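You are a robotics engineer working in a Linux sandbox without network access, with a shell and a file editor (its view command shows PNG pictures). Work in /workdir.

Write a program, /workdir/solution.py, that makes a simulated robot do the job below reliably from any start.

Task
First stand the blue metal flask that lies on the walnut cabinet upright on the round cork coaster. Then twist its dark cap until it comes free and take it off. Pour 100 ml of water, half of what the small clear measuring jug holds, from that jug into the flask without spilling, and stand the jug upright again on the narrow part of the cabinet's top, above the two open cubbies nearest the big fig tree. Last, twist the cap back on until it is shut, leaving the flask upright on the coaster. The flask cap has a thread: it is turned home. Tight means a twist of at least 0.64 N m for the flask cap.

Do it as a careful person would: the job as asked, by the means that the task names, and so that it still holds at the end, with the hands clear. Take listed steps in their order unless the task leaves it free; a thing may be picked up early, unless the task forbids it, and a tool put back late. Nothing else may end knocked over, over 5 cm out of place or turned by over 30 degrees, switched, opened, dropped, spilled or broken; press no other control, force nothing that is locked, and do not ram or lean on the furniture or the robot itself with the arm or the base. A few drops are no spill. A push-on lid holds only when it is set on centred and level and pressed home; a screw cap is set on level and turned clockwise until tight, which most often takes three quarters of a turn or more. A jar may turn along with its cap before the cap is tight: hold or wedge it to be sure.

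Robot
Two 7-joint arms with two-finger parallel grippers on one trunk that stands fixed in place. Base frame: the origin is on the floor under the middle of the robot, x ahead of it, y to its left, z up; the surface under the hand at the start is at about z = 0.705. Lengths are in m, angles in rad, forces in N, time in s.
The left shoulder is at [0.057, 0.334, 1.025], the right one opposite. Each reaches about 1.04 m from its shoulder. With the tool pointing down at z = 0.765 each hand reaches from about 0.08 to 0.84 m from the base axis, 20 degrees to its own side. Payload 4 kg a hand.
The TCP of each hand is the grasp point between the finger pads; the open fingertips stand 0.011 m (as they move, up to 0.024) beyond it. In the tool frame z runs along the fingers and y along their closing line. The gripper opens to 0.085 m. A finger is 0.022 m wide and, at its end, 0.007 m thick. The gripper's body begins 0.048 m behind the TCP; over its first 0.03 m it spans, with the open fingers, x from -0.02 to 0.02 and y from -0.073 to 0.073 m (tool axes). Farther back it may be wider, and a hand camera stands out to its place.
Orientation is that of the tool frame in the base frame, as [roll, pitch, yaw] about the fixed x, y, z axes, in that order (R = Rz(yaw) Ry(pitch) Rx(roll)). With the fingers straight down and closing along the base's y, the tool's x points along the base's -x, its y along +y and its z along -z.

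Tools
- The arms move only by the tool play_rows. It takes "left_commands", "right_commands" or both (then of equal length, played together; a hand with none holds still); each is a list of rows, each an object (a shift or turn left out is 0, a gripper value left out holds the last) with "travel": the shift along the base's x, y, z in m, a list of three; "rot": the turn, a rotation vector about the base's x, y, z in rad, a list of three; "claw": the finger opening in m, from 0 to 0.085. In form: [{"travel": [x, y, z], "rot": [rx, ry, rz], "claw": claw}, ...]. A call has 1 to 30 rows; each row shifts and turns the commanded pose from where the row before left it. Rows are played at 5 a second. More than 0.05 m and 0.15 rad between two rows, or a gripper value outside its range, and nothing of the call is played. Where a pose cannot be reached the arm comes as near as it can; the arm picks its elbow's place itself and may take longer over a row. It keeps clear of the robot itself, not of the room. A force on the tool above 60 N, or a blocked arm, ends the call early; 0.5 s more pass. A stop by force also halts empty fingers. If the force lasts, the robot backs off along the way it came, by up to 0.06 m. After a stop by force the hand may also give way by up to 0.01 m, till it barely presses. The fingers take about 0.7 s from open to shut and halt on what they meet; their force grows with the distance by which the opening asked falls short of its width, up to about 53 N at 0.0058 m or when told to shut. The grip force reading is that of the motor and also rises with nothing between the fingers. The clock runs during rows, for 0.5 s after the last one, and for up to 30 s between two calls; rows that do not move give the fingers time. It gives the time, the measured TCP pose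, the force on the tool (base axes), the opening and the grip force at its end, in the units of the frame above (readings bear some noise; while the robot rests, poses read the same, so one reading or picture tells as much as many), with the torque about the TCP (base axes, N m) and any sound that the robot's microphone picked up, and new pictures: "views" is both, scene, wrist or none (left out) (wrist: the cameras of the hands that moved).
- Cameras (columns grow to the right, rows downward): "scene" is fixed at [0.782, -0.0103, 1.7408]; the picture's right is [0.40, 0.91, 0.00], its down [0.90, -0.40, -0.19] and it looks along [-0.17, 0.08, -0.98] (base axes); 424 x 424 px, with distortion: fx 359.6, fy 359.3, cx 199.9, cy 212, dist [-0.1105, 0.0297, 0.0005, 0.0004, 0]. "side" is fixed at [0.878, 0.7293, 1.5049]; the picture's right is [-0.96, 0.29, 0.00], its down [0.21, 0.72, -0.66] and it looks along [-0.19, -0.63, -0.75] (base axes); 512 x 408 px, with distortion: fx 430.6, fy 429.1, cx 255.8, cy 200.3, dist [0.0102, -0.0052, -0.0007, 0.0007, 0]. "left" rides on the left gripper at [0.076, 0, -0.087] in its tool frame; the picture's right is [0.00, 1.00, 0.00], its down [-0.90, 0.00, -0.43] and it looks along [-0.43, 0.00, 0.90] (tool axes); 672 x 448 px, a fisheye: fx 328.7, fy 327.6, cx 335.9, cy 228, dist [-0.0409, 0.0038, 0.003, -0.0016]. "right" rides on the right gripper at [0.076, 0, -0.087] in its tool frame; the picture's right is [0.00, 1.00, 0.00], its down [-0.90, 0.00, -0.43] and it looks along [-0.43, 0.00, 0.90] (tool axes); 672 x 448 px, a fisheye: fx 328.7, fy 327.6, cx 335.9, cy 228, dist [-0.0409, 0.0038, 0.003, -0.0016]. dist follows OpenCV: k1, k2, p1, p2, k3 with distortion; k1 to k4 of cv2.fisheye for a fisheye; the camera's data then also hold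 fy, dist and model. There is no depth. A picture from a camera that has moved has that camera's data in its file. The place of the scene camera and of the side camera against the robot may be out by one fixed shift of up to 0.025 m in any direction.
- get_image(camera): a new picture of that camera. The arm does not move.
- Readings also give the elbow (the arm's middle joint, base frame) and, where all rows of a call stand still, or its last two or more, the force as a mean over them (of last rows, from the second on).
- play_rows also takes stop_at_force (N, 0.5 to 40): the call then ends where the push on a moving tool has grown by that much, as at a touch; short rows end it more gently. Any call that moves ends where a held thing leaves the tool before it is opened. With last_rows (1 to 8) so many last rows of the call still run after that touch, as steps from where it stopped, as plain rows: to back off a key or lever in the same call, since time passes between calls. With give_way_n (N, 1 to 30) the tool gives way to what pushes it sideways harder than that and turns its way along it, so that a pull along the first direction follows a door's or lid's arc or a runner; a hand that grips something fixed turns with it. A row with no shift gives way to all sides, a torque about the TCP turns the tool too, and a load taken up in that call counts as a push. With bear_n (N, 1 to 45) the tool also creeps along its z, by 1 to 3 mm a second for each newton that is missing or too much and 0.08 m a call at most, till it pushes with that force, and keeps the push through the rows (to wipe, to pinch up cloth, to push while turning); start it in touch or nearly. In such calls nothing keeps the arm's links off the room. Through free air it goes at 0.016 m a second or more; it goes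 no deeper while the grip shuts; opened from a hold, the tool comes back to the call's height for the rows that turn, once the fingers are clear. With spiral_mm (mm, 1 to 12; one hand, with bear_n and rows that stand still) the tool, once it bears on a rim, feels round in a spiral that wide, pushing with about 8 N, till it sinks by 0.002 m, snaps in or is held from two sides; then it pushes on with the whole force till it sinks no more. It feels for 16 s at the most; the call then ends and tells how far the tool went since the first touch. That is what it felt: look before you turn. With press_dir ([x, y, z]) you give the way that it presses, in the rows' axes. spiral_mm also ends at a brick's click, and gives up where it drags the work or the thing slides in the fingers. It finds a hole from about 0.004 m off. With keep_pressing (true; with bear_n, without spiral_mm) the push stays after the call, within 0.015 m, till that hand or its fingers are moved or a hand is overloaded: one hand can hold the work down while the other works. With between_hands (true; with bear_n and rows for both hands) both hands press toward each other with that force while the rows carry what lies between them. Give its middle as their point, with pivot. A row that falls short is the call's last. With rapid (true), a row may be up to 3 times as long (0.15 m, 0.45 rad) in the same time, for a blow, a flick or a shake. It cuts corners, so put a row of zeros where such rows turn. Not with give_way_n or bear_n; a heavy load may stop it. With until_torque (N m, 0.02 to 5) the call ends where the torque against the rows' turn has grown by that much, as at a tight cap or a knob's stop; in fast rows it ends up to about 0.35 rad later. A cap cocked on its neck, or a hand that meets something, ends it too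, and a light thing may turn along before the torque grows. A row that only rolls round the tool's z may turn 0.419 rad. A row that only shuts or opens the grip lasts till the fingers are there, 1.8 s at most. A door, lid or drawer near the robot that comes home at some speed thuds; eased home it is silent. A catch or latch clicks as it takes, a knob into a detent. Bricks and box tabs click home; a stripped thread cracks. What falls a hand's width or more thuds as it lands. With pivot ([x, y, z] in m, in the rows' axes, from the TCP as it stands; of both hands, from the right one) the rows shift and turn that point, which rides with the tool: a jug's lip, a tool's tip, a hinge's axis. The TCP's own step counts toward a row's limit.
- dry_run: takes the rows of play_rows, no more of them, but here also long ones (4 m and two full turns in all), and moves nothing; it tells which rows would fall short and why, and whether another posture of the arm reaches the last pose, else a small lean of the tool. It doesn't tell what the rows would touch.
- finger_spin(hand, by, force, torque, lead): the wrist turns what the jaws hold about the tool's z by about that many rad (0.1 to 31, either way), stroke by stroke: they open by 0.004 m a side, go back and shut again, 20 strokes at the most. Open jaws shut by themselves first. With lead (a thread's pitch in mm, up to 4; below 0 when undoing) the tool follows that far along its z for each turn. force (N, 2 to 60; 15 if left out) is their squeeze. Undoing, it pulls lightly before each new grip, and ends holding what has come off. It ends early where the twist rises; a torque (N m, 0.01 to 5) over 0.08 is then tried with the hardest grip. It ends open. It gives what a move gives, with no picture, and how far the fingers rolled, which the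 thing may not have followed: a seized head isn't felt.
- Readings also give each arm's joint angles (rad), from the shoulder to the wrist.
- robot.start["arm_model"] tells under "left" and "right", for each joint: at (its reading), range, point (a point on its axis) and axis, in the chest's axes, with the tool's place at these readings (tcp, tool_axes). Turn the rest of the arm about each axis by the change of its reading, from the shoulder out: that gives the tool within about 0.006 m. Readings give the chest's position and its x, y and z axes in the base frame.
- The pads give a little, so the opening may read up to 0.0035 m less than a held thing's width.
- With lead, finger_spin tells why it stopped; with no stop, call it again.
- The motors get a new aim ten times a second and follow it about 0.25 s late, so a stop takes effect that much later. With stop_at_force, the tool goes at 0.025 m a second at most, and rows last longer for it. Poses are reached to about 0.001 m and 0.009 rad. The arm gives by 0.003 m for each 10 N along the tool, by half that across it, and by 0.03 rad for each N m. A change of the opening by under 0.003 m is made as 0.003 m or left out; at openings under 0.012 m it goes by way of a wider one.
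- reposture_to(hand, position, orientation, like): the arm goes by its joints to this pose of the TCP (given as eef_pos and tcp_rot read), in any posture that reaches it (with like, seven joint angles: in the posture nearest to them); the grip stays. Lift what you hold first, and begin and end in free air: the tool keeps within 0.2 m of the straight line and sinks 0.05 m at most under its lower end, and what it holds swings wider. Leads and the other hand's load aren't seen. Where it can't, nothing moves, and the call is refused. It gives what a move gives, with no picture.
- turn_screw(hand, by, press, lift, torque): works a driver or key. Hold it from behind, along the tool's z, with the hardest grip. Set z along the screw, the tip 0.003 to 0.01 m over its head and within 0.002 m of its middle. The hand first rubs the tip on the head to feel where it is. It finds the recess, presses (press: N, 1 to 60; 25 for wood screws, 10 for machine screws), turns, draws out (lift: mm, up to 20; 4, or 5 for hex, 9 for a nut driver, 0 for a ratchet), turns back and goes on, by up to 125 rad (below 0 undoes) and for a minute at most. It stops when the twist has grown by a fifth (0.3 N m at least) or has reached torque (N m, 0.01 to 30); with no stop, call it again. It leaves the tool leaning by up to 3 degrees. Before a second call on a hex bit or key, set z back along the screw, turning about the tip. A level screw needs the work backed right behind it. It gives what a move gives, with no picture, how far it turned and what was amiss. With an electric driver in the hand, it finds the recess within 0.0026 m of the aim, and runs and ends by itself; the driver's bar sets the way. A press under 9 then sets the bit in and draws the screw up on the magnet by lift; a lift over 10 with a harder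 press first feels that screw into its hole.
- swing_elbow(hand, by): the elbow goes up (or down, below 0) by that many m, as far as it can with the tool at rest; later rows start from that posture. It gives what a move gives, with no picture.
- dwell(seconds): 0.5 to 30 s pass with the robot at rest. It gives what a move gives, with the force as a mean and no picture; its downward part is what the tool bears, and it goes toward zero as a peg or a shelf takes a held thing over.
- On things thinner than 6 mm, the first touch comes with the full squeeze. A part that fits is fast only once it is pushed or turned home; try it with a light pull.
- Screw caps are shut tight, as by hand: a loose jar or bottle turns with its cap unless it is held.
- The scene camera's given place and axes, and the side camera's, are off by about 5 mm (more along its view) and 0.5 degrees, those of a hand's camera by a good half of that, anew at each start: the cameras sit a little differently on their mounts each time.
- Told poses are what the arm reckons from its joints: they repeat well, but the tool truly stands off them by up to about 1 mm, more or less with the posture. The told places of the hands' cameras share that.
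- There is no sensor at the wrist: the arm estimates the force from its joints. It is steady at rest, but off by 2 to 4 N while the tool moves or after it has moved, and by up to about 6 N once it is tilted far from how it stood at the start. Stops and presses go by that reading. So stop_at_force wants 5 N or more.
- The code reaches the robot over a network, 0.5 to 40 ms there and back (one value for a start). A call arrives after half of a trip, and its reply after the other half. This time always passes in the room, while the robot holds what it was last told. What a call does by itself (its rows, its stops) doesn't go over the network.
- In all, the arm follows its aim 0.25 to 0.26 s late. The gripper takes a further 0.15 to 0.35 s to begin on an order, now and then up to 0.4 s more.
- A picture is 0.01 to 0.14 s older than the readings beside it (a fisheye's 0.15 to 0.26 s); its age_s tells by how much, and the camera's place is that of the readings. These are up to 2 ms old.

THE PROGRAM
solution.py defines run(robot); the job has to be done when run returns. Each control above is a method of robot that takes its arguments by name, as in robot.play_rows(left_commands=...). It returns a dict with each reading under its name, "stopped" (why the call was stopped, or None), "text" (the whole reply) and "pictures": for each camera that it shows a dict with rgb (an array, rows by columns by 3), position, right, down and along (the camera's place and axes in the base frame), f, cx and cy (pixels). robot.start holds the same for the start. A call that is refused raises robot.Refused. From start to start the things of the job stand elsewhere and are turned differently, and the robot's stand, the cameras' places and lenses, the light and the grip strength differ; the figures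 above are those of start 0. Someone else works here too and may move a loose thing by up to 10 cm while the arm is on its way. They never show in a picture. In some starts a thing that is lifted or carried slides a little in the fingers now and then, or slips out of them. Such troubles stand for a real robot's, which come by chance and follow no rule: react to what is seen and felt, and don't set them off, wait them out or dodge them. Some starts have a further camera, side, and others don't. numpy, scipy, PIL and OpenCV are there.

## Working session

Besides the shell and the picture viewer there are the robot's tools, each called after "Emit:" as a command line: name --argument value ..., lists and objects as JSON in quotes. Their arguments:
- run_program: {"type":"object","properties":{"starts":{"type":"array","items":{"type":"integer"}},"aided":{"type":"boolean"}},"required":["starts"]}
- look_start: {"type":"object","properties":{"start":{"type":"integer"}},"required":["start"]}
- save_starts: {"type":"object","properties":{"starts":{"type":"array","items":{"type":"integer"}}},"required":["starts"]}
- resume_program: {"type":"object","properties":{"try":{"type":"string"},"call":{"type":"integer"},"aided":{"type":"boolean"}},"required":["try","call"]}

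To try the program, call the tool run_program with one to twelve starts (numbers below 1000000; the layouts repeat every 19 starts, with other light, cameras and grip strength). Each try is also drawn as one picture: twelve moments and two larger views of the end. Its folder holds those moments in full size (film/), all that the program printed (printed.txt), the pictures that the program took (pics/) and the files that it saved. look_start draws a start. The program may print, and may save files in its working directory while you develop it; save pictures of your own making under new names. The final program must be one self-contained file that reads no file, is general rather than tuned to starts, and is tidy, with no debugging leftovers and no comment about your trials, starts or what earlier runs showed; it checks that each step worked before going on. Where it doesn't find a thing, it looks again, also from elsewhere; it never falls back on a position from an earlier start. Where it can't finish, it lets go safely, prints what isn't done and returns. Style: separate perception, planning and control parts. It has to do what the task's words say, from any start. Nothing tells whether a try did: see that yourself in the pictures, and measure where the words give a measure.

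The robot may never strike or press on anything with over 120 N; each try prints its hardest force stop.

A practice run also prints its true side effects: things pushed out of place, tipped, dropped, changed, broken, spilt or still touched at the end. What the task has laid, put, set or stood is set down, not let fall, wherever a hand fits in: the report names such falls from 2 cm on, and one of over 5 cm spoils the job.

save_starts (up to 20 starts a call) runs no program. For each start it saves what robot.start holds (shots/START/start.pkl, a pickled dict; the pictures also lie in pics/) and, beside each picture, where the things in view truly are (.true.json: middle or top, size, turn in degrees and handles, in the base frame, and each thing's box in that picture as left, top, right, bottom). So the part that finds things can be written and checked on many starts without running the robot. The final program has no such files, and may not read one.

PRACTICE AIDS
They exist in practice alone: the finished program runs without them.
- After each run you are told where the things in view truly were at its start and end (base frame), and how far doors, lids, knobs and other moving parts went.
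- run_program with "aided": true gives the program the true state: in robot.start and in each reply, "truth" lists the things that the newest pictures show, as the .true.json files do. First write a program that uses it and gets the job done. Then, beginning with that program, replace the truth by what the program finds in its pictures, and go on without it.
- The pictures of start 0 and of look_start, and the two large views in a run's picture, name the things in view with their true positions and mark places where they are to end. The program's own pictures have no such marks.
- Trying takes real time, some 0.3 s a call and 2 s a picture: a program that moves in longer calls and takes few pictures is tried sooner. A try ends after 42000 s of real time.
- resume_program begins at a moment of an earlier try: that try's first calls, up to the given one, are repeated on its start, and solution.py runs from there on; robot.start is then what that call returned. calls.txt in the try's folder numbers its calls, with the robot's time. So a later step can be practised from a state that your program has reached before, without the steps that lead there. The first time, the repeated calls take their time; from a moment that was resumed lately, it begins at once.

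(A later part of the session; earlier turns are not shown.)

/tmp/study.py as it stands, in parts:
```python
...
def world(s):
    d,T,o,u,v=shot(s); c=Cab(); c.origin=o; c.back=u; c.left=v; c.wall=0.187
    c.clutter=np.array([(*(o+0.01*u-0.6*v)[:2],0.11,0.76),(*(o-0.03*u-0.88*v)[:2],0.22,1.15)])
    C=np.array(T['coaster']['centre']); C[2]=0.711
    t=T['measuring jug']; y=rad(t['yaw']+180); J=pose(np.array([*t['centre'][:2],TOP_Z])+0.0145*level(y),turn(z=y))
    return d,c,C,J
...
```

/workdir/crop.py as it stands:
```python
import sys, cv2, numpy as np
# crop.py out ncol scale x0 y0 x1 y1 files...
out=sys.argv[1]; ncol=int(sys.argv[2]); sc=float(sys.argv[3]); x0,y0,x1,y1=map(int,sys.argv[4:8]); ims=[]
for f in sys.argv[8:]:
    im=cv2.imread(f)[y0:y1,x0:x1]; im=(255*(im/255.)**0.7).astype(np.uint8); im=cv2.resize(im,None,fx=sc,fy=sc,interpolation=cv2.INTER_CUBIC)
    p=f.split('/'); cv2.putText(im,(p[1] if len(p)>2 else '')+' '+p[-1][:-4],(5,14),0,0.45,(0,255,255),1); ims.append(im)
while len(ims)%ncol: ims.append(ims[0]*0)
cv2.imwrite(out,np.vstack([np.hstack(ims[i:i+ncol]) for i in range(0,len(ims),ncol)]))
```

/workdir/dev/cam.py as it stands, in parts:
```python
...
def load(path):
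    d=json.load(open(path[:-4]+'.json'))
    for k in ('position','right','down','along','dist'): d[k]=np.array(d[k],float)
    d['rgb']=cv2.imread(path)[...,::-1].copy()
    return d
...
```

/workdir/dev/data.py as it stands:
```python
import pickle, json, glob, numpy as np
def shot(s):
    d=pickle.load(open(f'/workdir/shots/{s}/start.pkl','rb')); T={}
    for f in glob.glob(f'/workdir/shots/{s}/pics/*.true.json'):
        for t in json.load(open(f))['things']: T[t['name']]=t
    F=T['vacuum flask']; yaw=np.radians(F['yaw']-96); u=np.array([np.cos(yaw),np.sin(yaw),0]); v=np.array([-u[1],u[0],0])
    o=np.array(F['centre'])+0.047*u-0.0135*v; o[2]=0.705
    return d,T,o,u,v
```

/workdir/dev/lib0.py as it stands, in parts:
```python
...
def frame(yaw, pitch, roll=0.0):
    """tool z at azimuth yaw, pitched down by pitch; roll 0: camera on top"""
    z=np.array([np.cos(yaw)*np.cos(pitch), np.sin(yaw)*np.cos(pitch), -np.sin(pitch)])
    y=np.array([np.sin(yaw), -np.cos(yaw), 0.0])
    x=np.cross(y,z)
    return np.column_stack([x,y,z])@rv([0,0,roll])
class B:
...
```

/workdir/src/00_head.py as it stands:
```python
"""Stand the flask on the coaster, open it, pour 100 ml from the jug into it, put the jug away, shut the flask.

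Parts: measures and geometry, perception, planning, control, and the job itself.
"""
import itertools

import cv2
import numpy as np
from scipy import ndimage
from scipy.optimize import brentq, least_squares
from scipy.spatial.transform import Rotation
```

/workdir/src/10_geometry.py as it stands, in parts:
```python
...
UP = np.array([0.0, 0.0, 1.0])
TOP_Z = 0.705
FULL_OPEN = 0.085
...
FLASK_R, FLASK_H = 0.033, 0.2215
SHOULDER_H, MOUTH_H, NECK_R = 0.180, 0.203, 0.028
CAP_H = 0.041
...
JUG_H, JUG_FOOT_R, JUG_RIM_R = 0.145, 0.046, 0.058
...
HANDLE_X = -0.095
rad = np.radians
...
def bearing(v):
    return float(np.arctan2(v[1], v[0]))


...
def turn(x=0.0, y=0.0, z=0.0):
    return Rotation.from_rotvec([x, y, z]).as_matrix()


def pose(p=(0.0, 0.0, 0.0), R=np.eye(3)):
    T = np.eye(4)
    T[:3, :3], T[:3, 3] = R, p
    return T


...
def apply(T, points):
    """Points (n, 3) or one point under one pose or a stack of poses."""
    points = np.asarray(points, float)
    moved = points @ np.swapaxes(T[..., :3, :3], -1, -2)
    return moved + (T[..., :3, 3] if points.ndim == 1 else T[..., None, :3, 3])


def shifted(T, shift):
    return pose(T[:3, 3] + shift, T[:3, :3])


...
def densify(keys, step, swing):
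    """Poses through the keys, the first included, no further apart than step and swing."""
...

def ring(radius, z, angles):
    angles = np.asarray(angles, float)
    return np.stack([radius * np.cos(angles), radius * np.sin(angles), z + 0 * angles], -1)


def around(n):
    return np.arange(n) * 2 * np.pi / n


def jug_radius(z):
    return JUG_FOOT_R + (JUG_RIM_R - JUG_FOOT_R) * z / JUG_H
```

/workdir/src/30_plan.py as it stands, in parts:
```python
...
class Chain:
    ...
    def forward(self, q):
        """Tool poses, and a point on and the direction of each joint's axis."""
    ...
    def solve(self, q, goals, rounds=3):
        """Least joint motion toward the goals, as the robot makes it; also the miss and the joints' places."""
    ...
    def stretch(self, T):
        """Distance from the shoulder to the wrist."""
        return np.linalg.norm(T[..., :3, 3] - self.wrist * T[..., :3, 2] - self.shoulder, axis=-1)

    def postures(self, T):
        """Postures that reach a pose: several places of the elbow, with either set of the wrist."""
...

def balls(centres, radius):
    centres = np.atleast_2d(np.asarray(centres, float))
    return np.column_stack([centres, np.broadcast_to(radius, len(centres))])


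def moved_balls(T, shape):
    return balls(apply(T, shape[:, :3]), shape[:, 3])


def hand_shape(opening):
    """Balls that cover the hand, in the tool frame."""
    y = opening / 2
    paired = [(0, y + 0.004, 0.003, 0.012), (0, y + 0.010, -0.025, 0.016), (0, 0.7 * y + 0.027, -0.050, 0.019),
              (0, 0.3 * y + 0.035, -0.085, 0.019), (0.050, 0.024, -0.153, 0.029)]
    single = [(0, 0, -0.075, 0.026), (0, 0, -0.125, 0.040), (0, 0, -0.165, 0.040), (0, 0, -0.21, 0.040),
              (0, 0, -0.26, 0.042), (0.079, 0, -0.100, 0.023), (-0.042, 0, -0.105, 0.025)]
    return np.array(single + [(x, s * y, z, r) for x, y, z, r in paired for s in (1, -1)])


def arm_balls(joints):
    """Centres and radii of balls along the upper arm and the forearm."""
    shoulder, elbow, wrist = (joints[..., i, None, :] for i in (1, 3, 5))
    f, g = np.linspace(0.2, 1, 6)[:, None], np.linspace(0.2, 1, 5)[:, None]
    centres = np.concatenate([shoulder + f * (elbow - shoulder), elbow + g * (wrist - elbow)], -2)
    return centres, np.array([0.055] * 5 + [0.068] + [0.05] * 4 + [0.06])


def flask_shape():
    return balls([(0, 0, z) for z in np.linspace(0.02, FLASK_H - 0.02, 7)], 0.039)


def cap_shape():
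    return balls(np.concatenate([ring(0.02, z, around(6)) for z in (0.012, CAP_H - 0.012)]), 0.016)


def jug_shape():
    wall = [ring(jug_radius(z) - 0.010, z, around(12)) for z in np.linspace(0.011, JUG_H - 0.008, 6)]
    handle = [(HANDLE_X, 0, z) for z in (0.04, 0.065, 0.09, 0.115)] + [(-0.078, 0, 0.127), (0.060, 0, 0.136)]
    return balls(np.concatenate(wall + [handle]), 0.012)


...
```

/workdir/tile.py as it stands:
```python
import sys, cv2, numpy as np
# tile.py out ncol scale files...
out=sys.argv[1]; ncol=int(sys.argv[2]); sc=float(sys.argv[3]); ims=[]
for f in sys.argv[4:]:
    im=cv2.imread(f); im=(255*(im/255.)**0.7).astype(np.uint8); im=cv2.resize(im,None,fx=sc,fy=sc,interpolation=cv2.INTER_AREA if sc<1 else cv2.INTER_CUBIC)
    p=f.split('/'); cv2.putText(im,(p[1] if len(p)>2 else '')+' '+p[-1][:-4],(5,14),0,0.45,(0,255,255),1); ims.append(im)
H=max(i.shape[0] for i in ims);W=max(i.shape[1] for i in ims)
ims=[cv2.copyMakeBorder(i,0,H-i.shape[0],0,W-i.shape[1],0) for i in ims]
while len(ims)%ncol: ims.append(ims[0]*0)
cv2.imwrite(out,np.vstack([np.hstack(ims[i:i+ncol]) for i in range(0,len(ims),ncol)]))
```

```bash
cd /workdir && cat dev/e3.py && grep -v '^ ' runs/008_start0/printed.txt | cut -c1-230 | head -70; python3 - <<'E'
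import pickle
d=pickle.load(open('shots/3/start.pkl','rb'))
print(d.keys()); print(d['text'][:1500]); print(d['arm_model']['left']['range'])
E
cat shots/3/pics/000_scene.true.json | head -c 2500
```

```text
def run(robot):
    b=B(robot); ch=chains(robot)
    C=np.array([0.683,0.012,0.711]); up=UP
    h='left'; pc=C+up*0.203; P=D(30)
    A0,A1=D(-85),D(5); n=12
    b.move(h,pc,frame(A0,P))
    for k in range(9):
        b.grip(h,0.0)
        b.up(robot.play_rows(left_commands=[dict(rot=[0,0,(A1-A0)/n],travel=[0,0,0.0008/n])]*n)); l=b.last
        print(k,l['left_eef_pos'],'F',l['left_force'],'M',l['left_moment'],'| F',l['right_force'],'M',l['right_moment'],[k for k in l if 'sound' in k and print(l[k])]); tr(b)
        b.up(robot.play_rows(left_commands=[dict(travel=[0,0,0.002])]*3+[{}]*3)); l=b.last
        print('  pull',l['left_eef_pos'],'F',l['left_force'],'| F',l['right_force'],l['right_eef_pos']); tr(b)
        if b.truth['flask cap']['centre'][2]-b.truth['vacuum flask']['centre'][2]>0.1+0.0008*k+0.004:
            b.pic(h)
            b.up(robot.play_rows(left_commands=[dict(travel=[0,0,0.005])]*10)); tr(b); b.show(h); b.pic(h); b.pic('right'); break
        b.up(robot.play_rows(left_commands=[dict(travel=[0,0,-0.002])]*3))
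        b.grip(h,0.085); b.move(h,pc,frame(A0,P)); tr(b)
    b.move(h,b.pose(h)[0]-b.pose(h)[1][:,2]*0.12,None); b.pic(h)
    b.grip('right',0.085); b.move('right',b.pose('right')[0]-b.pose('right')[1][:,2]*0.1,None)
    b.move('right',[0.60,-0.06,0.9],frame(D(40),D(30))); b.pic('right'); tr(b)
posture [-0.3311  1.1354  0.0072  1.0913  2.0321 -1.5977 -0.851 ] -> [-0.0339  0.7608 -0.3319  1.6807  1.4509 -1.1033 -2.0725] score 0.44432233894068385 trav 2.9854358826814087
[-0.75, -0.98, 3.64]
[-3.52, 1.0, -1.16]
[-2.39, -2.34, -2.27] [-0.23, 0.11, -0.26] []
[-2.12, -2.09, -2.07] [-0.24, -0.07, -0.18] []
[-2.26, -2.17, -2.12] [-0.18, 0.02, -0.21] []
[-2.87, -2.8, -2.73] [-0.18, 0.05, -0.12] []
[-0.91, -0.87, -0.84] [-0.3, -0.05, 0.09] []
[-1.12, -1.07, -1.03] [-0.26, 0.14, -0.03] []
[-1.02, -1.0, -1.02] [-0.21, 0.08, -0.18] []
[-1.92, -1.86, -1.77] [0.06, -0.07, -0.23] []
dict_keys(['stopped', 'text', 'time_s', 'left_eef_pos', 'left_tcp_rot', 'left_force', 'left_moment', 'left_opening', 'left_grip_force', 'left_joint angles', 'left_elbow', 'right_eef_pos', 'right_tcp_rot', 'right_force', 'right_moment', 'right_opening', 'right_grip_force', 'right_joint angles', 'right_elbow', 'chest position', 'chest axes', 'pictures', 'arm_model'])
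time_s: 0.0
left_eef_pos: [0.522, 0.2491, 1.0257]
left_tcp_rot: [-3.142, 0.0, -3.141]
left_force: [0.0, 0.0, 0.0]
left_moment: [0.0, 0.0, 0.0]
left_opening: 0.0853
left_grip_force: 0.0
left_joint angles: [-0.431, 0.616, -1.075, 1.393, 0.538, 1.445, 2.513]
left_elbow: [0.2729, 0.438, 1.372]
right_eef_pos: [0.4829, -0.2494, 1.0453]
right_tcp_rot: [3.142, 0.002, 3.14]
right_force: [0.0, 0.0, 0.0]
right_moment: [0.0, 0.0, 0.0]
right_opening: 0.0853
right_grip_force: 0.1
right_joint angles: [-0.565, 0.614, -1.314, 1.477, 0.593, 1.501, 2.4]
right_elbow: [0.255, -0.4662, 1.3721]
chest position: [0.0002, 0.0002, 1.025]
chest axes: [[1.0, -0.0002, 0.0], [0.0002, 1.0, 0.0], [0.0, 0.0, 1.0]]
[[-3.05433, 3.05433], [-2.19911, 2.19911], [-3.05433, 3.05433], [0.03491, 2.53073], [-3.05433, 3.05433], [-2.04204, 2.04204], [-3.05433, 3.05433]]
{"time_s": 0.0, "things": [{"name": "vacuum flask", "centre": [0.763, 0.082, 0.738], "size": [0.066, 0.066, 0.203], "yaw": 96.0, "tilt": 90, "foot_top_z": [0.7, 0.775], "box": [137, 228, 214, 269]}, {"name": "coaster", "centre": [0.699, -0.226, 0.708], "size": [0.1, 0.1, 0.006], "yaw": -157.0, "tilt": 0, "foot_top_z": [0.705, 0.711], "box": [172, 133, 205, 163]}, {"name": "measuring jug", "centre": [0.901, -0.113, 0.777], "size": [0.173, 0.12, 0.145], "yaw": 159.0, "tilt": 0, "foot_top_z": [0.705, 0.85], "handles": [[0.826, -0.084, 0.785]], "box": [78, 143, 150, 207]}, {"name": "narrow walnut top", "top": [0.81, 0.068, 0.705], "size": [0.653, 0.364], "yaw": -90.0}, {"name": "flask cap", "centre": [0.664, 0.072, 0.738], "size": [0.066, 0.066, 0.041], "yaw": 96.0, "tilt": 90, "foot_top_z": [0.7, 0.775], "box": [207, 224, 230, 252]}]}
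```

```bash
cd /workdir && cat runs/008_start0/printed.txt | cut -c1-200 | head -90; python3 tile.py v/a.png 3 0.9 runs/008_start0/pics/{107,114,117,119,122,127,132,163,187}_right.png
```

```text
 t 144.8 left [0.7194, 0.2701, 0.9995] [-2.278, -1.565, -2.355] F [1.7, 2.8, 4.4] M [0.39, 0.07, -0.32] open 0.0652 52.1 q [-0.672, 1.649, -1.637, 0.749, 0.105, 1.415, 1.588] None
posture [-0.3311  1.1354  0.0072  1.0913  2.0321 -1.5977 -0.851 ] -> [-0.0339  0.7608 -0.3319  1.6807  1.4509 -1.1033 -2.0725] score 0.44432233894068385 trav 2.9854358826814087
  T  g jug [0.743, -0.153, 0.777] y179.0 t0;
 t 155.1 right [0.659, -0.1505, 0.7819] [-3.107, -1.22, 1.522] F [-4.1, -1.1, 1.2] M [-0.1, 0.0, -0.26] open 0.0349 0.0 q [-0.188, 1.314, -0.005, 1.141, 1.93, -1.403, -0.698] None
  T  g jug [0.745, -0.149, 0.777] y177.0 t0;
  T  g jug [0.742, -0.149, 0.778] y177.0 t0;
 t 157.4 right [0.6602, -0.151, 0.7841] [3.119, -1.215, 1.572] F [-0.6, -1.1, 3.0] M [-0.11, -0.6, -0.03] open 0.0101 52.5 q [-0.19, 1.304, -0.007, 1.154, 1.927, -1.393, -0.677] None
  T  g jug [0.74, -0.148, 0.778] y178.0 t1;
[-0.75, -0.98, 3.64]
[-3.52, 1.0, -1.16]
  T  g jug [0.741, -0.148, 0.799] y178.0 t4;
 t 161.6 right [0.6616, -0.151, 0.8081] [-3.072, -1.22, 1.487] F [-3.5, 1.1, -1.1] M [-0.28, 0.09, -0.29] open 0.0097 52.2 q [-0.187, 1.267, -0.002, 1.152, 1.934, -1.421, -0.744] None
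 t 163.7 right [0.6627, -0.1505, 1.04] [3.141, -1.218, 1.557] F [-2.9, 0.0, -1.6] M [-0.11, 0.26, -0.12] open 0.0097 52.7 q [-0.188, 0.894, -0.007, 1.145, 1.963, -1.553, -1.077] None
  T  g jug [0.742, -0.149, 1.031] y180.0 t3;
 t 167.2 right [0.4868, 0.1228, 1.0762] [-2.096, -0.951, 0.096] F [-3.0, 0.7, -2.3] M [-0.12, 0.14, -0.23] open 0.0097 52.7 q [0.302, 0.435, -0.244, 2.03, 1.042, -0.742, -1.096] None
  T  g jug [0.544, 0.093, 1.028] y151.0 t33;
 t 168.7 right [0.5381, 0.0938, 1.075] [-1.81, -0.572, -0.103] F [-2.1, -0.1, -2.1] M [-0.21, 0.1, 0.05] open 0.0097 53.2 q [0.112, 0.593, -0.278, 1.873, 1.314, -0.941, -1.609] None
  T  g jug [0.571, 0.079, 1.002] y153.0 t57;
 t 169.9 right [0.5581, 0.0808, 1.0505] [-1.747, -0.463, -0.135] F [-3.2, -1.2, -1.1] M [-0.34, 0.05, -0.08] open 0.0097 52.9 q [0.063, 0.7, -0.281, 1.829, 1.34, -1.018, -1.662] None
  T  g jug [0.584, 0.071, 0.974] y155.0 t64;
  T 64 g jug [0.584, 0.071, 0.977] y155.0 t66;
[-2.39, -2.34, -2.27] [-0.23, 0.11, -0.26] []
  T 66 g jug [0.586, 0.07, 0.98] y155.0 t68;
[-2.12, -2.09, -2.07] [-0.24, -0.07, -0.18] []
  T 68 g jug [0.588, 0.069, 0.985] y156.0 t70;
[-2.26, -2.17, -2.12] [-0.18, 0.02, -0.21] []
  T 70 g jug [0.59, 0.068, 0.987] y157.0 t72;
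[-2.87, -2.8, -2.73] [-0.18, 0.05, -0.12] []
  T 72 g jug [0.591, 0.067, 0.991] y157.0 t74;
[-0.91, -0.87, -0.84] [-0.3, -0.05, 0.09] []
  T 74 g jug [0.593, 0.067, 0.994] y158.0 t76;
[-1.12, -1.07, -1.03] [-0.26, 0.14, -0.03] []
  T 76 g jug [0.596, 0.064, 0.997] y160.0 t78;
[-1.02, -1.0, -1.02] [-0.21, 0.08, -0.18] []
  T 78 g jug [0.597, 0.064, 1.001] y163.0 t80;
[-1.92, -1.86, -1.77] [0.06, -0.07, -0.23] []
  T  g jug [0.742, -0.147, 1.024] y-178.0 t2;
 t 224.5 right [0.6624, -0.1518, 1.0394] [3.14, -1.22, 1.56] F [-3.8, 0.6, 2.1] M [-0.64, 0.05, -0.19] open 0.0097 52.6 q [-0.209, 0.899, -0.047, 1.138, 1.991, -1.541, -1.084] None
```

View /workdir/v/a.png

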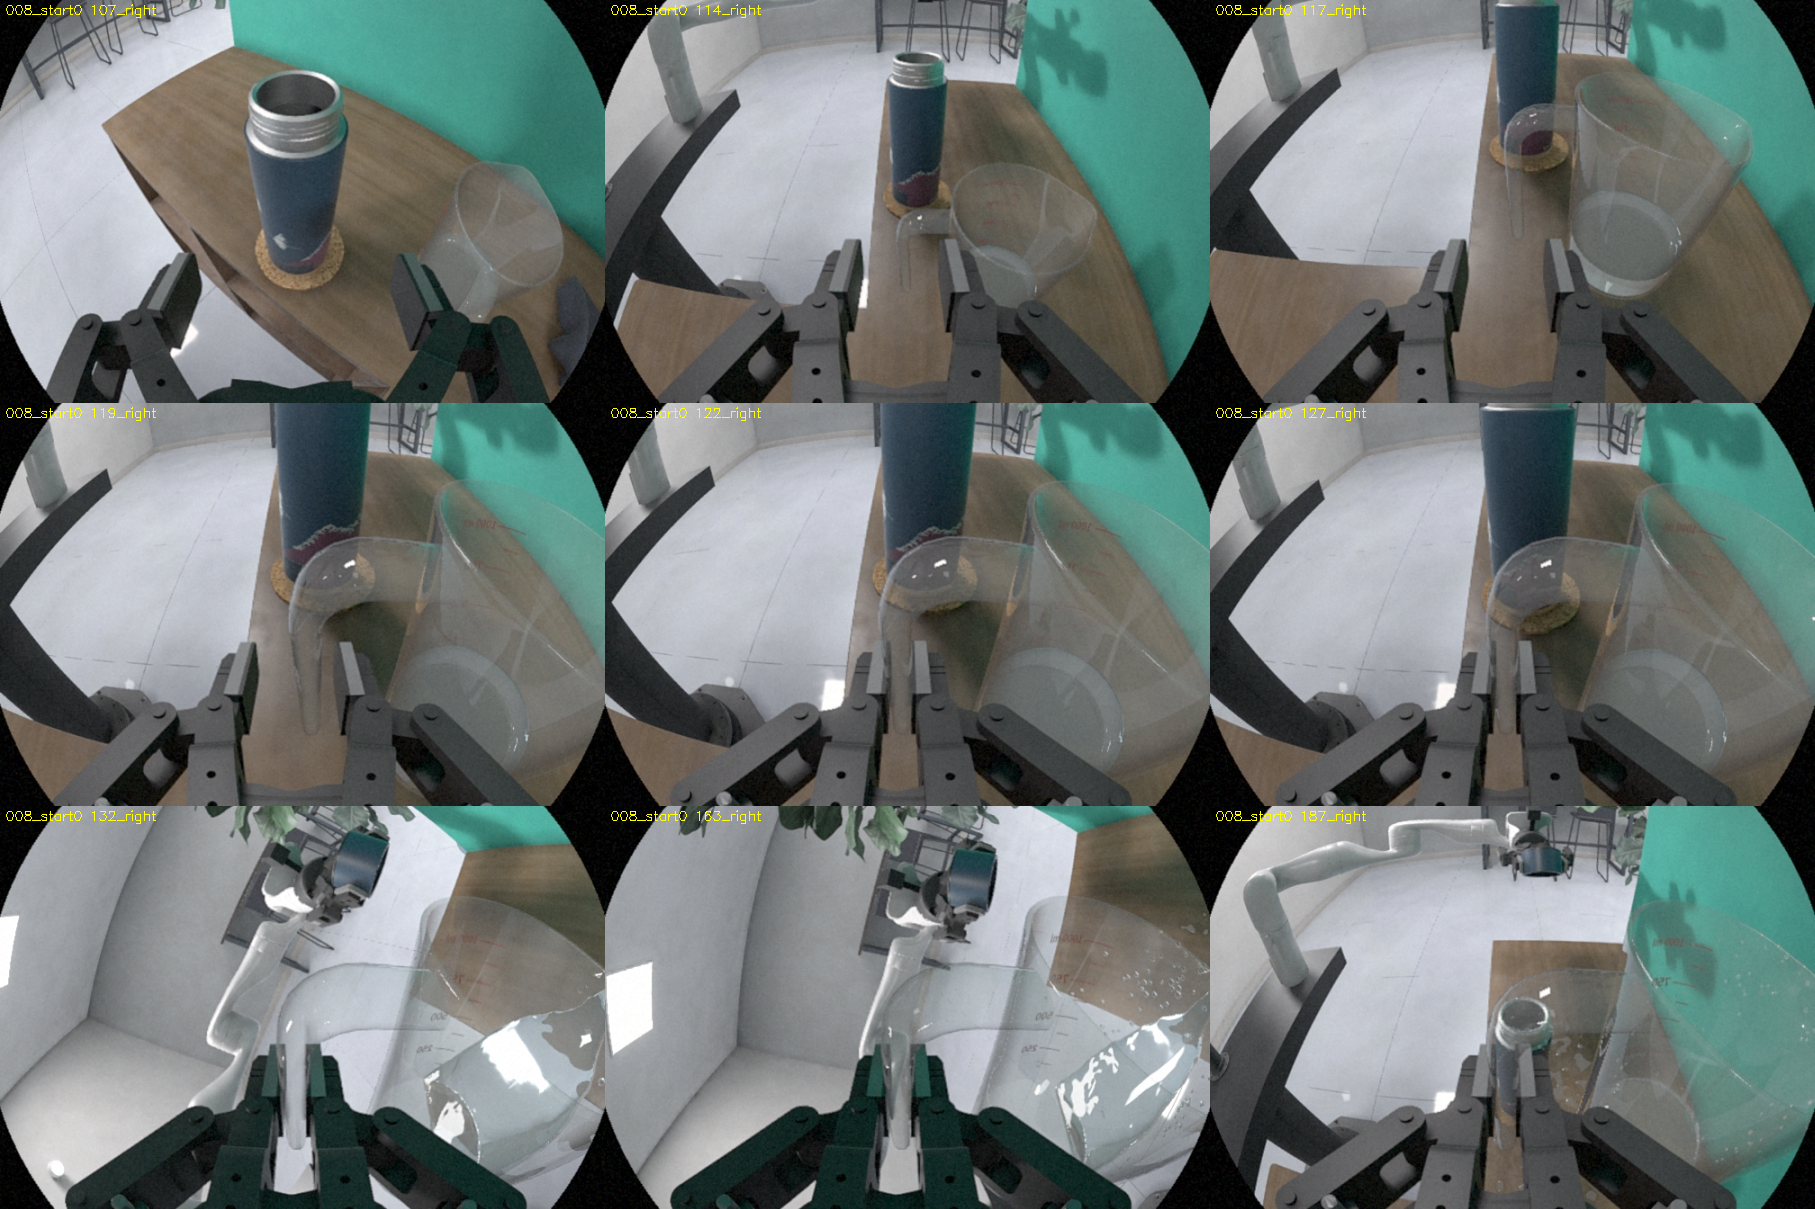

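```bash
cd /workdir && python3 crop.py v/a.png 2 1.7 70 255 600 448 $(for s in 0 1 2 5 12; do echo shots/$s/pics/000_left.png shots/$s/pics/000_right.png; done); python3 - <<'E'
import sys; sys.path.insert(0,'dev')
from data import *
from scipy.spatial.transform import Rotation as R
for s in range(8):
    d=shot(s)[0]
    for h in ('left','right'):
        c=d['pictures'][h]; Rt=R.from_euler('xyz',d[h+'_tcp_rot']).as_matrix()
        print(s,h,(Rt.T@(np.array(c['position'])-d[h+'_eef_pos'])).round(4),(Rt.T@c['along']).round(3),c['f'],c['fy'],c['cx'],c['cy'],c['dist'],c['rgb'].shape)
E
```

```text
0 left [ 0.0753  0.0006 -0.0857] [-0.429  0.001  0.903] 328.7 327.6 335.9 228.0 [-0.0409  0.0038  0.003  -0.0016] (448, 672, 3)
0 right [ 0.0756 -0.0004 -0.0871] [-0.429 -0.     0.903] 328.7 327.6 335.9 228.0 [-0.0409  0.0038  0.003  -0.0016] (448, 672, 3)
1 left [ 0.0772 -0.     -0.0862] [-0.43   0.002  0.903] 328.7 327.6 335.9 228.0 [-0.0409  0.0038  0.003  -0.0016] (448, 672, 3)
1 right [ 0.0764  0.0007 -0.087 ] [-0.43   0.002  0.903] 328.7 327.6 335.9 228.0 [-0.0409  0.0038  0.003  -0.0016] (448, 672, 3)
2 left [ 0.0775  0.0006 -0.0858] [-0.43  -0.     0.903] 328.7 327.6 335.9 228.0 [-0.0409  0.0038  0.003  -0.0016] (448, 672, 3)
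2 right [ 0.0763  0.0008 -0.0863] [-0.43   0.     0.903] 328.7 327.6 335.9 228.0 [-0.0409  0.0038  0.003  -0.0016] (448, 672, 3)
3 left [ 0.0762 -0.0013 -0.0862] [-0.431 -0.001  0.902] 328.7 327.6 335.9 228.0 [-0.0409  0.0038  0.003  -0.0016] (448, 672, 3)
3 right [ 0.077  -0.0002 -0.0868] [-0.43   0.001  0.903] 328.7 327.6 335.9 228.0 [-0.0409  0.0038  0.003  -0.0016] (448, 672, 3)
4 left [ 0.0756 -0.0006 -0.0865] [-0.43  -0.001  0.903] 328.7 327.6 335.9 228.0 [-0.0409  0.0038  0.003  -0.0016] (448, 672, 3)
4 right [ 0.0767 -0.0003 -0.087 ] [-0.431 -0.001  0.903] 328.7 327.6 335.9 228.0 [-0.0409  0.0038  0.003  -0.0016] (448, 672, 3)
5 left [ 0.0766  0.0014 -0.0856] [-0.43  -0.001  0.903] 328.7 327.6 335.9 228.0 [-0.0409  0.0038  0.003  -0.0016] (448, 672, 3)
5 right [ 0.0753  0.0006 -0.087 ] [-0.43  -0.     0.903] 328.7 327.6 335.9 228.0 [-0.0409  0.0038  0.003  -0.0016] (448, 672, 3)
6 left [ 0.0764 -0.001  -0.0863] [-0.431  0.     0.903] 328.7 327.6 335.9 228.0 [-0.0409  0.0038  0.003  -0.0016] (448, 672, 3)
6 right [ 0.0775 -0.0004 -0.0871] [-0.431  0.001  0.902] 328.7 327.6 335.9 228.0 [-0.0409  0.0038  0.003  -0.0016] (448, 672, 3)
7 left [ 0.0756 -0.0009 -0.0862] [-0.431  0.001  0.902] 328.7 327.6 335.9 228.0 [-0.0409  0.0038  0.003  -0.0016] (448, 672, 3)
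7 right [ 0.0771 -0.0009 -0.0869] [-0.432  0.     0.902] 328.7 327.6 335.9 228.0 [-0.0409  0.0038  0.003  -0.0016] (448, 672, 3)
```

View /workdir/v/a.png

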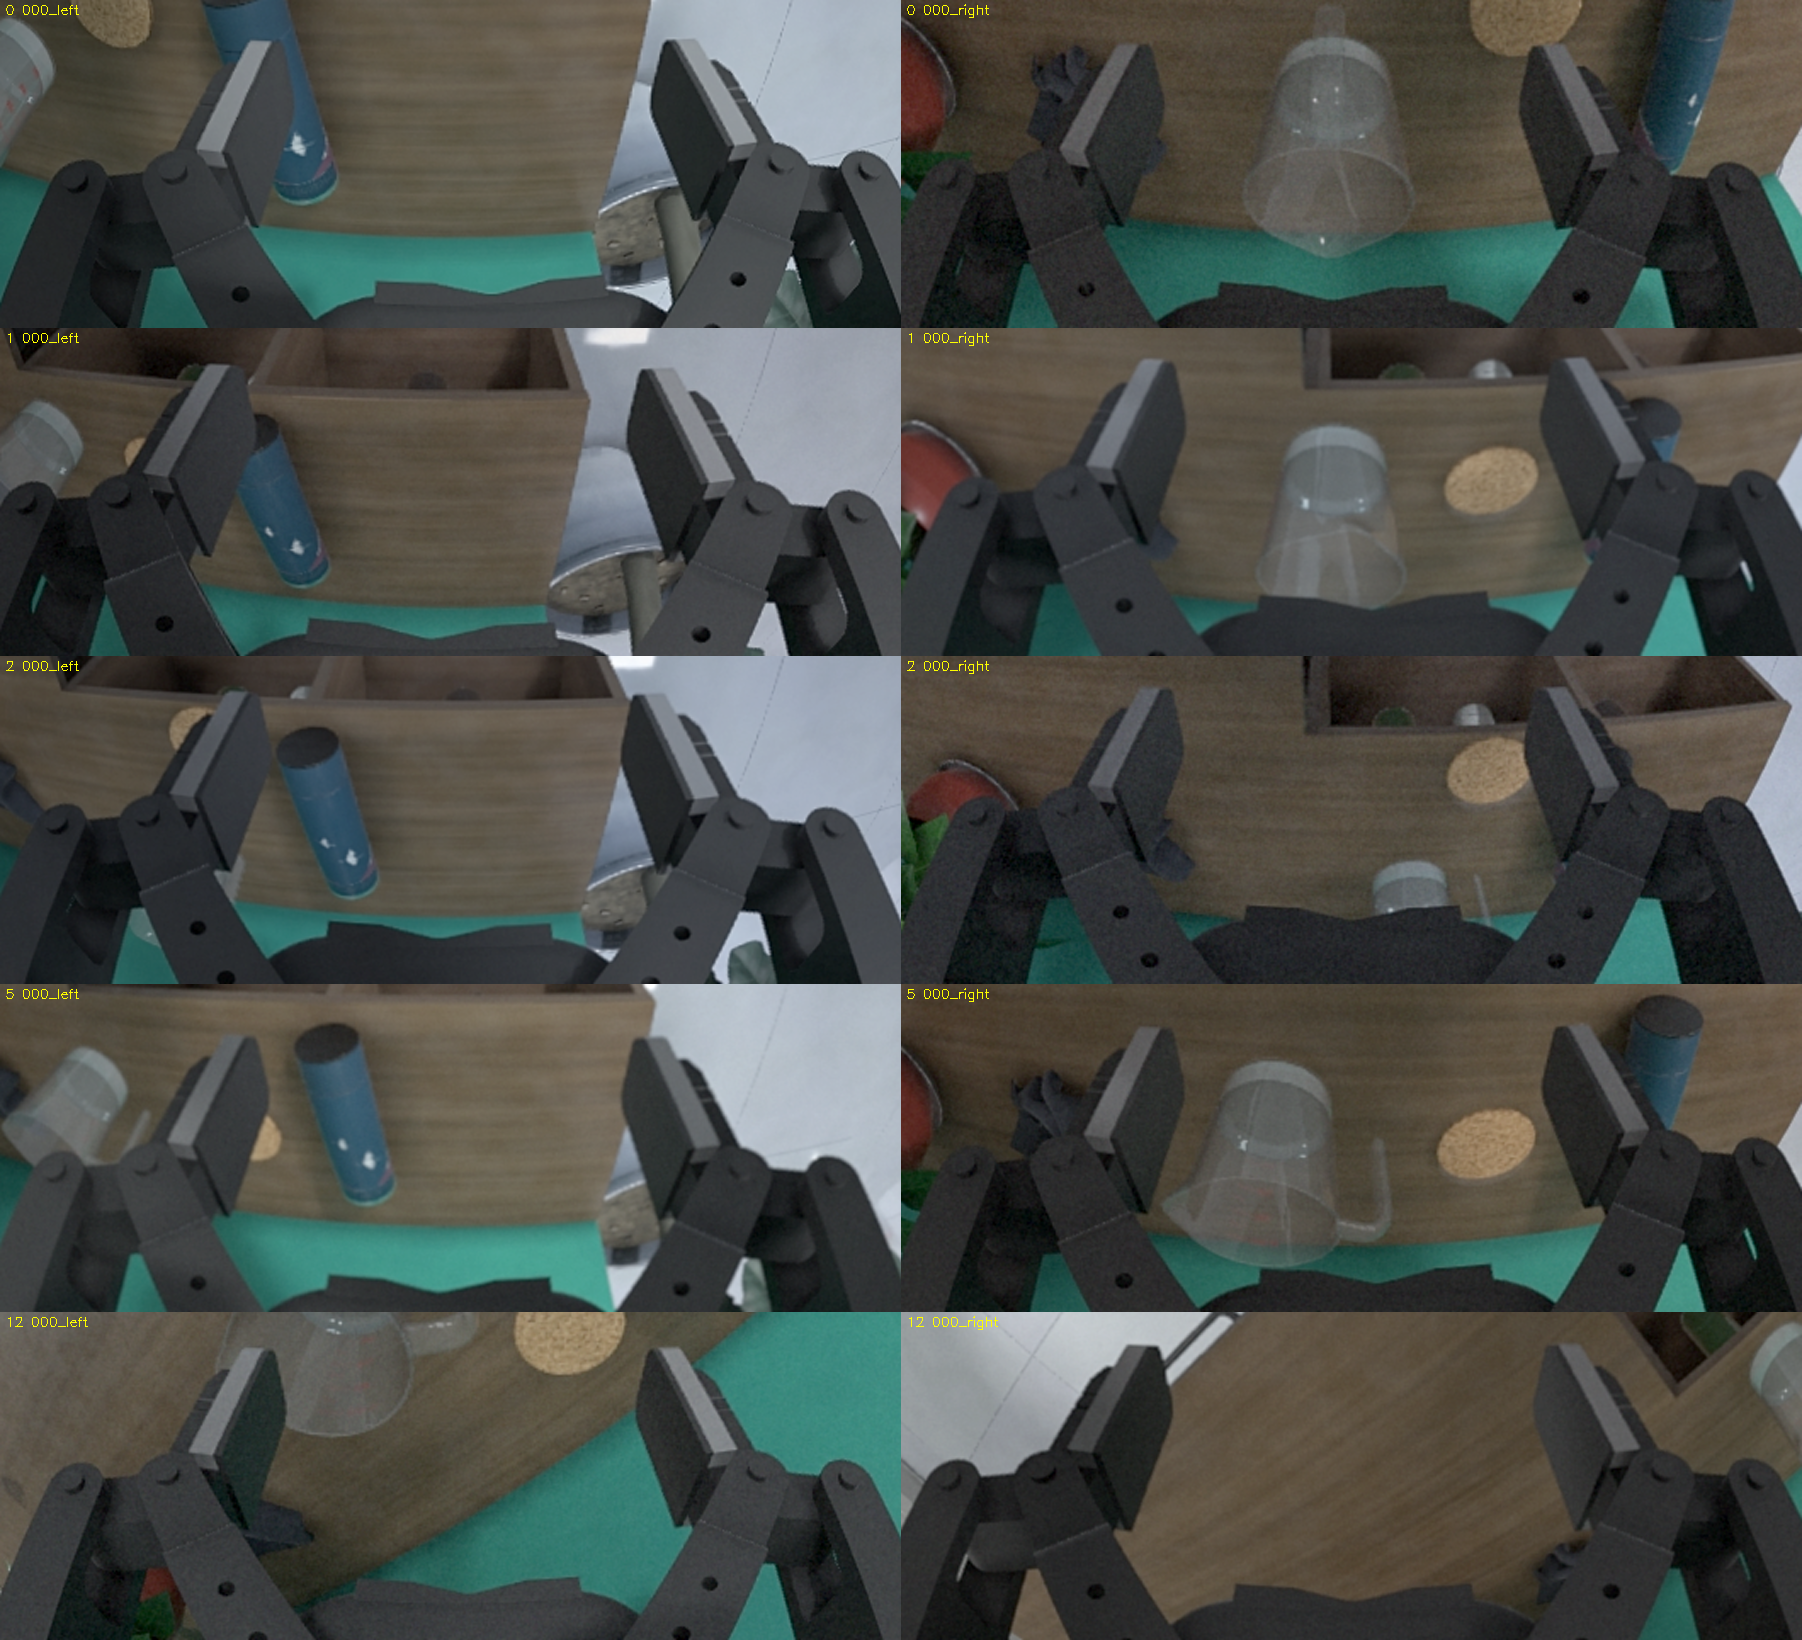

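```bash
cd /workdir
python3 - <<'E'
import re
p='/workdir/src/10_geometry.py'; s=open(p).read()
s=s.replace('''def ring(radius''','''def sweep(A, B, long_way=False):
    """Keys from A to B on which the fingers swing the short way while the tool rolls about them."""
    axis = np.cross(A[:3, 2], B[:3, 2])
    swing = axis / max(np.linalg.norm(axis), 1e-9) * np.arctan2(np.linalg.norm(axis), A[:3, 2] @ B[:3, 2])
    roll = bearing((turn(*swing) @ A[:3, :3]).T @ B[:3, 0])
    roll -= long_way * np.copysign(2 * np.pi, roll)
    return [pose(A[:3, 3] + f * (B[:3, 3] - A[:3, 3]), turn(*f * swing) @ A[:3, :3] @ turn(z=f * roll))
            for f in np.linspace(0, 1, 7)]


def standing(foot, yaw=0.0):
    return pose(foot, turn(z=yaw))


def at_height(T, z):
    return shifted(T, (z - T[2, 3]) * UP)


def lean(T):
    return float(np.arccos(np.clip(T[2, 2], -1, 1)))


def ring(radius''')
s+='''

class Cabinet:
    """The L-shaped top: origin in the middle of its narrow part, back toward the wall, left along the wall."""

    HALF_DEPTH, HALF_LENGTH, WING_DEPTH, WING_USED = 0.187, 0.33, 0.79, 0.30

    def __init__(self, origin, back, clutter=()):
        self.origin, self.back, self.left = origin, back, np.cross(UP, back)
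        far_corner = self.point(-0.03, -self.HALF_LENGTH - self.WING_USED - 0.25)
        self.clutter = np.array([(*far_corner[:2], 0.23, TOP_Z + 0.5), (0.0, 0.0, 0.15, 2.0), *clutter])

    def point(self, back, left):
        return self.origin + np.multiply.outer(back, self.back) + np.multiply.outer(left, self.left)

    def margin(self, points, narrow_only=False):
        """How far points lie inside the outline of the top's part that is in use."""
        u, v = (points - self.origin) @ self.back, (points - self.origin) @ self.left
        end = self.HALF_LENGTH + (0 if narrow_only else self.WING_USED)
        strip = np.minimum(self.HALF_DEPTH - np.abs(u), np.minimum(self.HALF_LENGTH - v, v + end))
        if narrow_only:
            return strip
        wing = np.min([self.HALF_DEPTH - u, u - self.HALF_DEPTH + self.WING_DEPTH, -self.HALF_LENGTH - v, v + end], 0)
        return np.maximum(strip, wing)

    def spots(self, margin, narrow_only=False, step=0.05):
        grid = self.point(*np.meshgrid(np.arange(-0.6, 0.2, step), np.arange(-0.7, 0.35, step))).reshape(-1, 3)
        return grid[self.margin(grid, narrow_only) >= margin]


class World:
    """Where the things are. A thing that is in a hand, or left out of a plan, is None."""

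    def __init__(self, cabinet):
        self.cabinet = cabinet
        self.coaster = self.flask = self.jug = None
        self.capped = True

    def but(self, **changes):
        changed = copy.copy(self)
        changed.__dict__.update(changes)
        return changed
'''
open(p,'w').write(s)
p='/workdir/src/00_head.py'; s=open(p).read()
s=s.replace('import itertools','import copy\nimport itertools')
open(p,'w').write(s)
p='/workdir/src/30_plan.py'; s=open(p).read()
s=s[:s.index('def balls(')]
s+='''def balls(centres, radius):
    centres = np.atleast_2d(np.asarray(centres, float))
    return np.column_stack([centres, np.broadcast_to(radius, len(centres))])


def moved_balls(T, shape):
    return balls(apply(T, shape[:, :3]), shape[:, 3])


def hand_shape(opening):
    """Balls that cover the hand, in the tool frame."""
    y, out = opening / 2, 0.013 * (1 - (opening / FULL_OPEN) ** 2)
    paired = [(0, y + 0.004, out + 0.003, 0.012), (0, y + 0.010, out - 0.025, 0.016),
              (0, 0.7 * y + 0.027, -0.050, 0.019), (0, 0.3 * y + 0.035, -0.085, 0.019), (0.050, 0.024, -0.153, 0.029)]
    single = [(0, 0, -0.075, 0.026), (0, 0, -0.125, 0.040), (0, 0, -0.165, 0.040), (0, 0, -0.21, 0.040),
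              (0, 0, -0.26, 0.042), (0.079, 0, -0.100, 0.023), (-0.042, 0, -0.105, 0.025)]
    return np.array(single + [(x, s * y, z, r) for x, y, z, r in paired for s in (1, -1)])


def arm_balls(joints):
    """Centres and radii of balls along the upper arm and the forearm."""
    shoulder, elbow, wrist = (joints[..., i, None, :] for i in (1, 3, 5))
    f, g = np.linspace(0.2, 1, 6)[:, None], np.linspace(0.2, 1, 5)[:, None]
    centres = np.concatenate([shoulder + f * (elbow - shoulder), elbow + g * (wrist - elbow)], -2)
    return centres, np.array([0.055] * 5 + [0.068] + [0.05] * 4 + [0.06])


def arm_bodies(chain, q, opening, load=None):
    """Balls that cover a whole arm with its hand and load."""
    (T,), (joints,), _ = chain.forward(q[None])
    riding = hand_shape(opening) if load is None else np.concatenate([hand_shape(opening), load])
    return np.concatenate([balls(*arm_balls(joints)), moved_balls(T, riding)])


SHAPES = {
    "flask": balls([(0, 0, z) for z in np.linspace(0.02, FLASK_H - 0.02, 7)], 0.039),
    "cap": balls(np.concatenate([ring(0.02, z, around(6)) for z in (0.012, CAP_H - 0.012)]), 0.016),
    "jug": balls(np.concatenate([ring(jug_radius(z) - 0.010, z, around(12)) for z in np.linspace(0.011, 0.137, 6)]
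                                + [[(HANDLE_X, 0, z) for z in (0.04, 0.065, 0.09, 0.115)]]
                                + [[(-0.078, 0, 0.127), (0.060, 0, 0.136)]]), 0.012),
}


def posts_of(world):
    """What stands or lies on the top, as upright posts: x, y, radius and the height of the upper end."""
    posts = list(world.cabinet.clutter)
    if world.flask is not None and lean(world.flask) > rad(45):
        posts += [(*apply(world.flask, (0, 0, z))[:2], 0.036, TOP_Z + 2 * FLASK_R) for z in np.linspace(0.02, 0.2, 7)]
    elif world.flask is not None:
        x, y, z = world.flask[:3, 3]
        posts += [(x, y, FLASK_R, z + (FLASK_H if world.capped else SHOULDER_H)), (x, y, NECK_R, z + MOUTH_H)]
    if world.jug is not None:
        parts = [(0.0, JUG_RIM_R, JUG_H), (0.045, 0.027, JUG_H), (-0.07, 0.013, 0.137), (-0.089, 0.014, 0.137)]
        posts += [(*apply(world.jug, (x, 0, 0))[:2], r, TOP_Z + h) for x, r, h in parts]
    return np.array(posts)


class Room:
    """What a moving arm has to stay clear of: the wall, the top, the things on it and the other arm."""

    def __init__(self, world, bodies=None):
        self.cabinet, self.posts, self.bodies = world.cabinet, posts_of(world), bodies

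    def clearance(self, centres, radii, above_top=True):
        """Least gap of each set of balls (..., n, 3)."""
        free = self.cabinet.HALF_DEPTH - (centres - self.cabinet.origin) @ self.cabinet.back
        if above_top:
            free = np.minimum(free, centres[..., 2] - TOP_Z + 0.01)
        x, y, radius, top = self.posts.T
        out, over = np.hypot(centres[..., :1] - x, centres[..., 1:2] - y) - radius, centres[..., 2:] - top
        free = np.minimum(free, np.where((out > 0) & (over > 0), np.hypot(out, over), np.maximum(out, over)).min(-1))
        if self.bodies is not None:
            c = self.bodies[:, :3]
            squares = (centres ** 2).sum(-1)[..., None] - 2 * centres @ c.T + (c ** 2).sum(-1)
            free = np.minimum(free, (np.sqrt(np.maximum(squares, 0)) - self.bodies[:, 3]).min(-1))
        return (free - radii).min(-1)


class Leg:
    """A stretch of tool poses, with the balls that ride on the tool and the room they move in.

    The hand and the load may have rooms of their own, which leave out what they are meant to come close to.
    """

    def __init__(self, keys, room, opening, load=None, hand_room=None, load_room=None, aloft=True):
        self.keys, self.opening, self.load, self.aloft = list(keys), opening, load, aloft
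        self.room, self.hand_room, self.load_room = room, hand_room or room, load_room or room

    def tool_clearance(self, poses):
        shape = hand_shape(self.opening)
        free = self.hand_room.clearance(apply(poses, shape[:, :3]), shape[:, 3]).min()
        if self.load is not None:
            free = min(free, self.load_room.clearance(apply(poses, self.load[:, :3]), self.load[:, 3], self.aloft).min())
        return free


class Route:
    """Legs that one arm goes through without a change of posture, and how well it can."""

    MIN_GAP, GOOD_GAP, MIN_SLACK, GOOD_SLACK = 0.010, 0.04, 0.08, 0.3

    def __init__(self, legs, cost=0.0, **details):
        self.legs, self.cost = legs, cost
        self.__dict__.update(details)
        self.first = self.last = self.score = None

    @property
    def start(self):
        return self.legs[0].keys[0]

    def rate(self, chain, starts=None, near=None):
        """Picks the best first posture, out of the given ones or of all; False if none gets through."""
        spare = chain.upper + chain.fore - max(chain.stretch(np.array(leg.keys)).max() for leg in self.legs)
        if spare < 0.003:
            return False
        tool_gap, paths = self.GOOD_GAP, []
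        for leg in self.legs:
            paths.append(densify(leg.keys, 0.035, 0.16))
            tool_gap = min(tool_gap, leg.tool_clearance(paths[-1]))
            if tool_gap < self.MIN_GAP:
                return False
        first = q = chain.postures(self.start) if starts is None else np.atleast_2d(starts)
        free, slack, effort = np.full(len(q), self.GOOD_GAP), np.full(len(q), self.GOOD_SLACK), np.zeros(len(q))
        for leg, path in zip(self.legs, paths):
            for T in path:
                if not len(q):
                    return False
                new, miss, joints = chain.solve(q, T)
                jump = np.abs(new - q).max(1)
                free = np.minimum(free, leg.room.clearance(*arm_balls(joints)) - 0.015)
                slack, effort = np.minimum(slack, chain.slack(new)), effort + jump + 5 * np.maximum(jump - 0.3, 0)
                good = (miss < 1.5e-3) & (jump < 0.6) & (free > self.MIN_GAP) & (slack > self.MIN_SLACK)
                first, q, free, slack, effort = (x[good] for x in (first, new, free, slack, effort))
        if not len(q):
            return False
        score = (tool_gap + free) / self.GOOD_GAP + slack / self.GOOD_SLACK + min(spare / 0.03, 1) - 0.05 * effort
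        best = np.argmax(score if near is None else score - 0.08 * np.abs(first - near).sum(1))
        self.first, self.last, self.score = first[best], q[best], score[best] - self.cost
        return True


def best_routes(chain, routes, starts=None, near=None, enough=6):
    """The first few routes that can be gone, best first; the routes come in order of preference."""
    good = list(itertools.islice((r for r in routes if r.rate(chain, starts, near)), enough))
    return sorted(good, key=lambda r: -r.score)
'''
open(p,'w').write(s)
E
```

```text
(no output)
```

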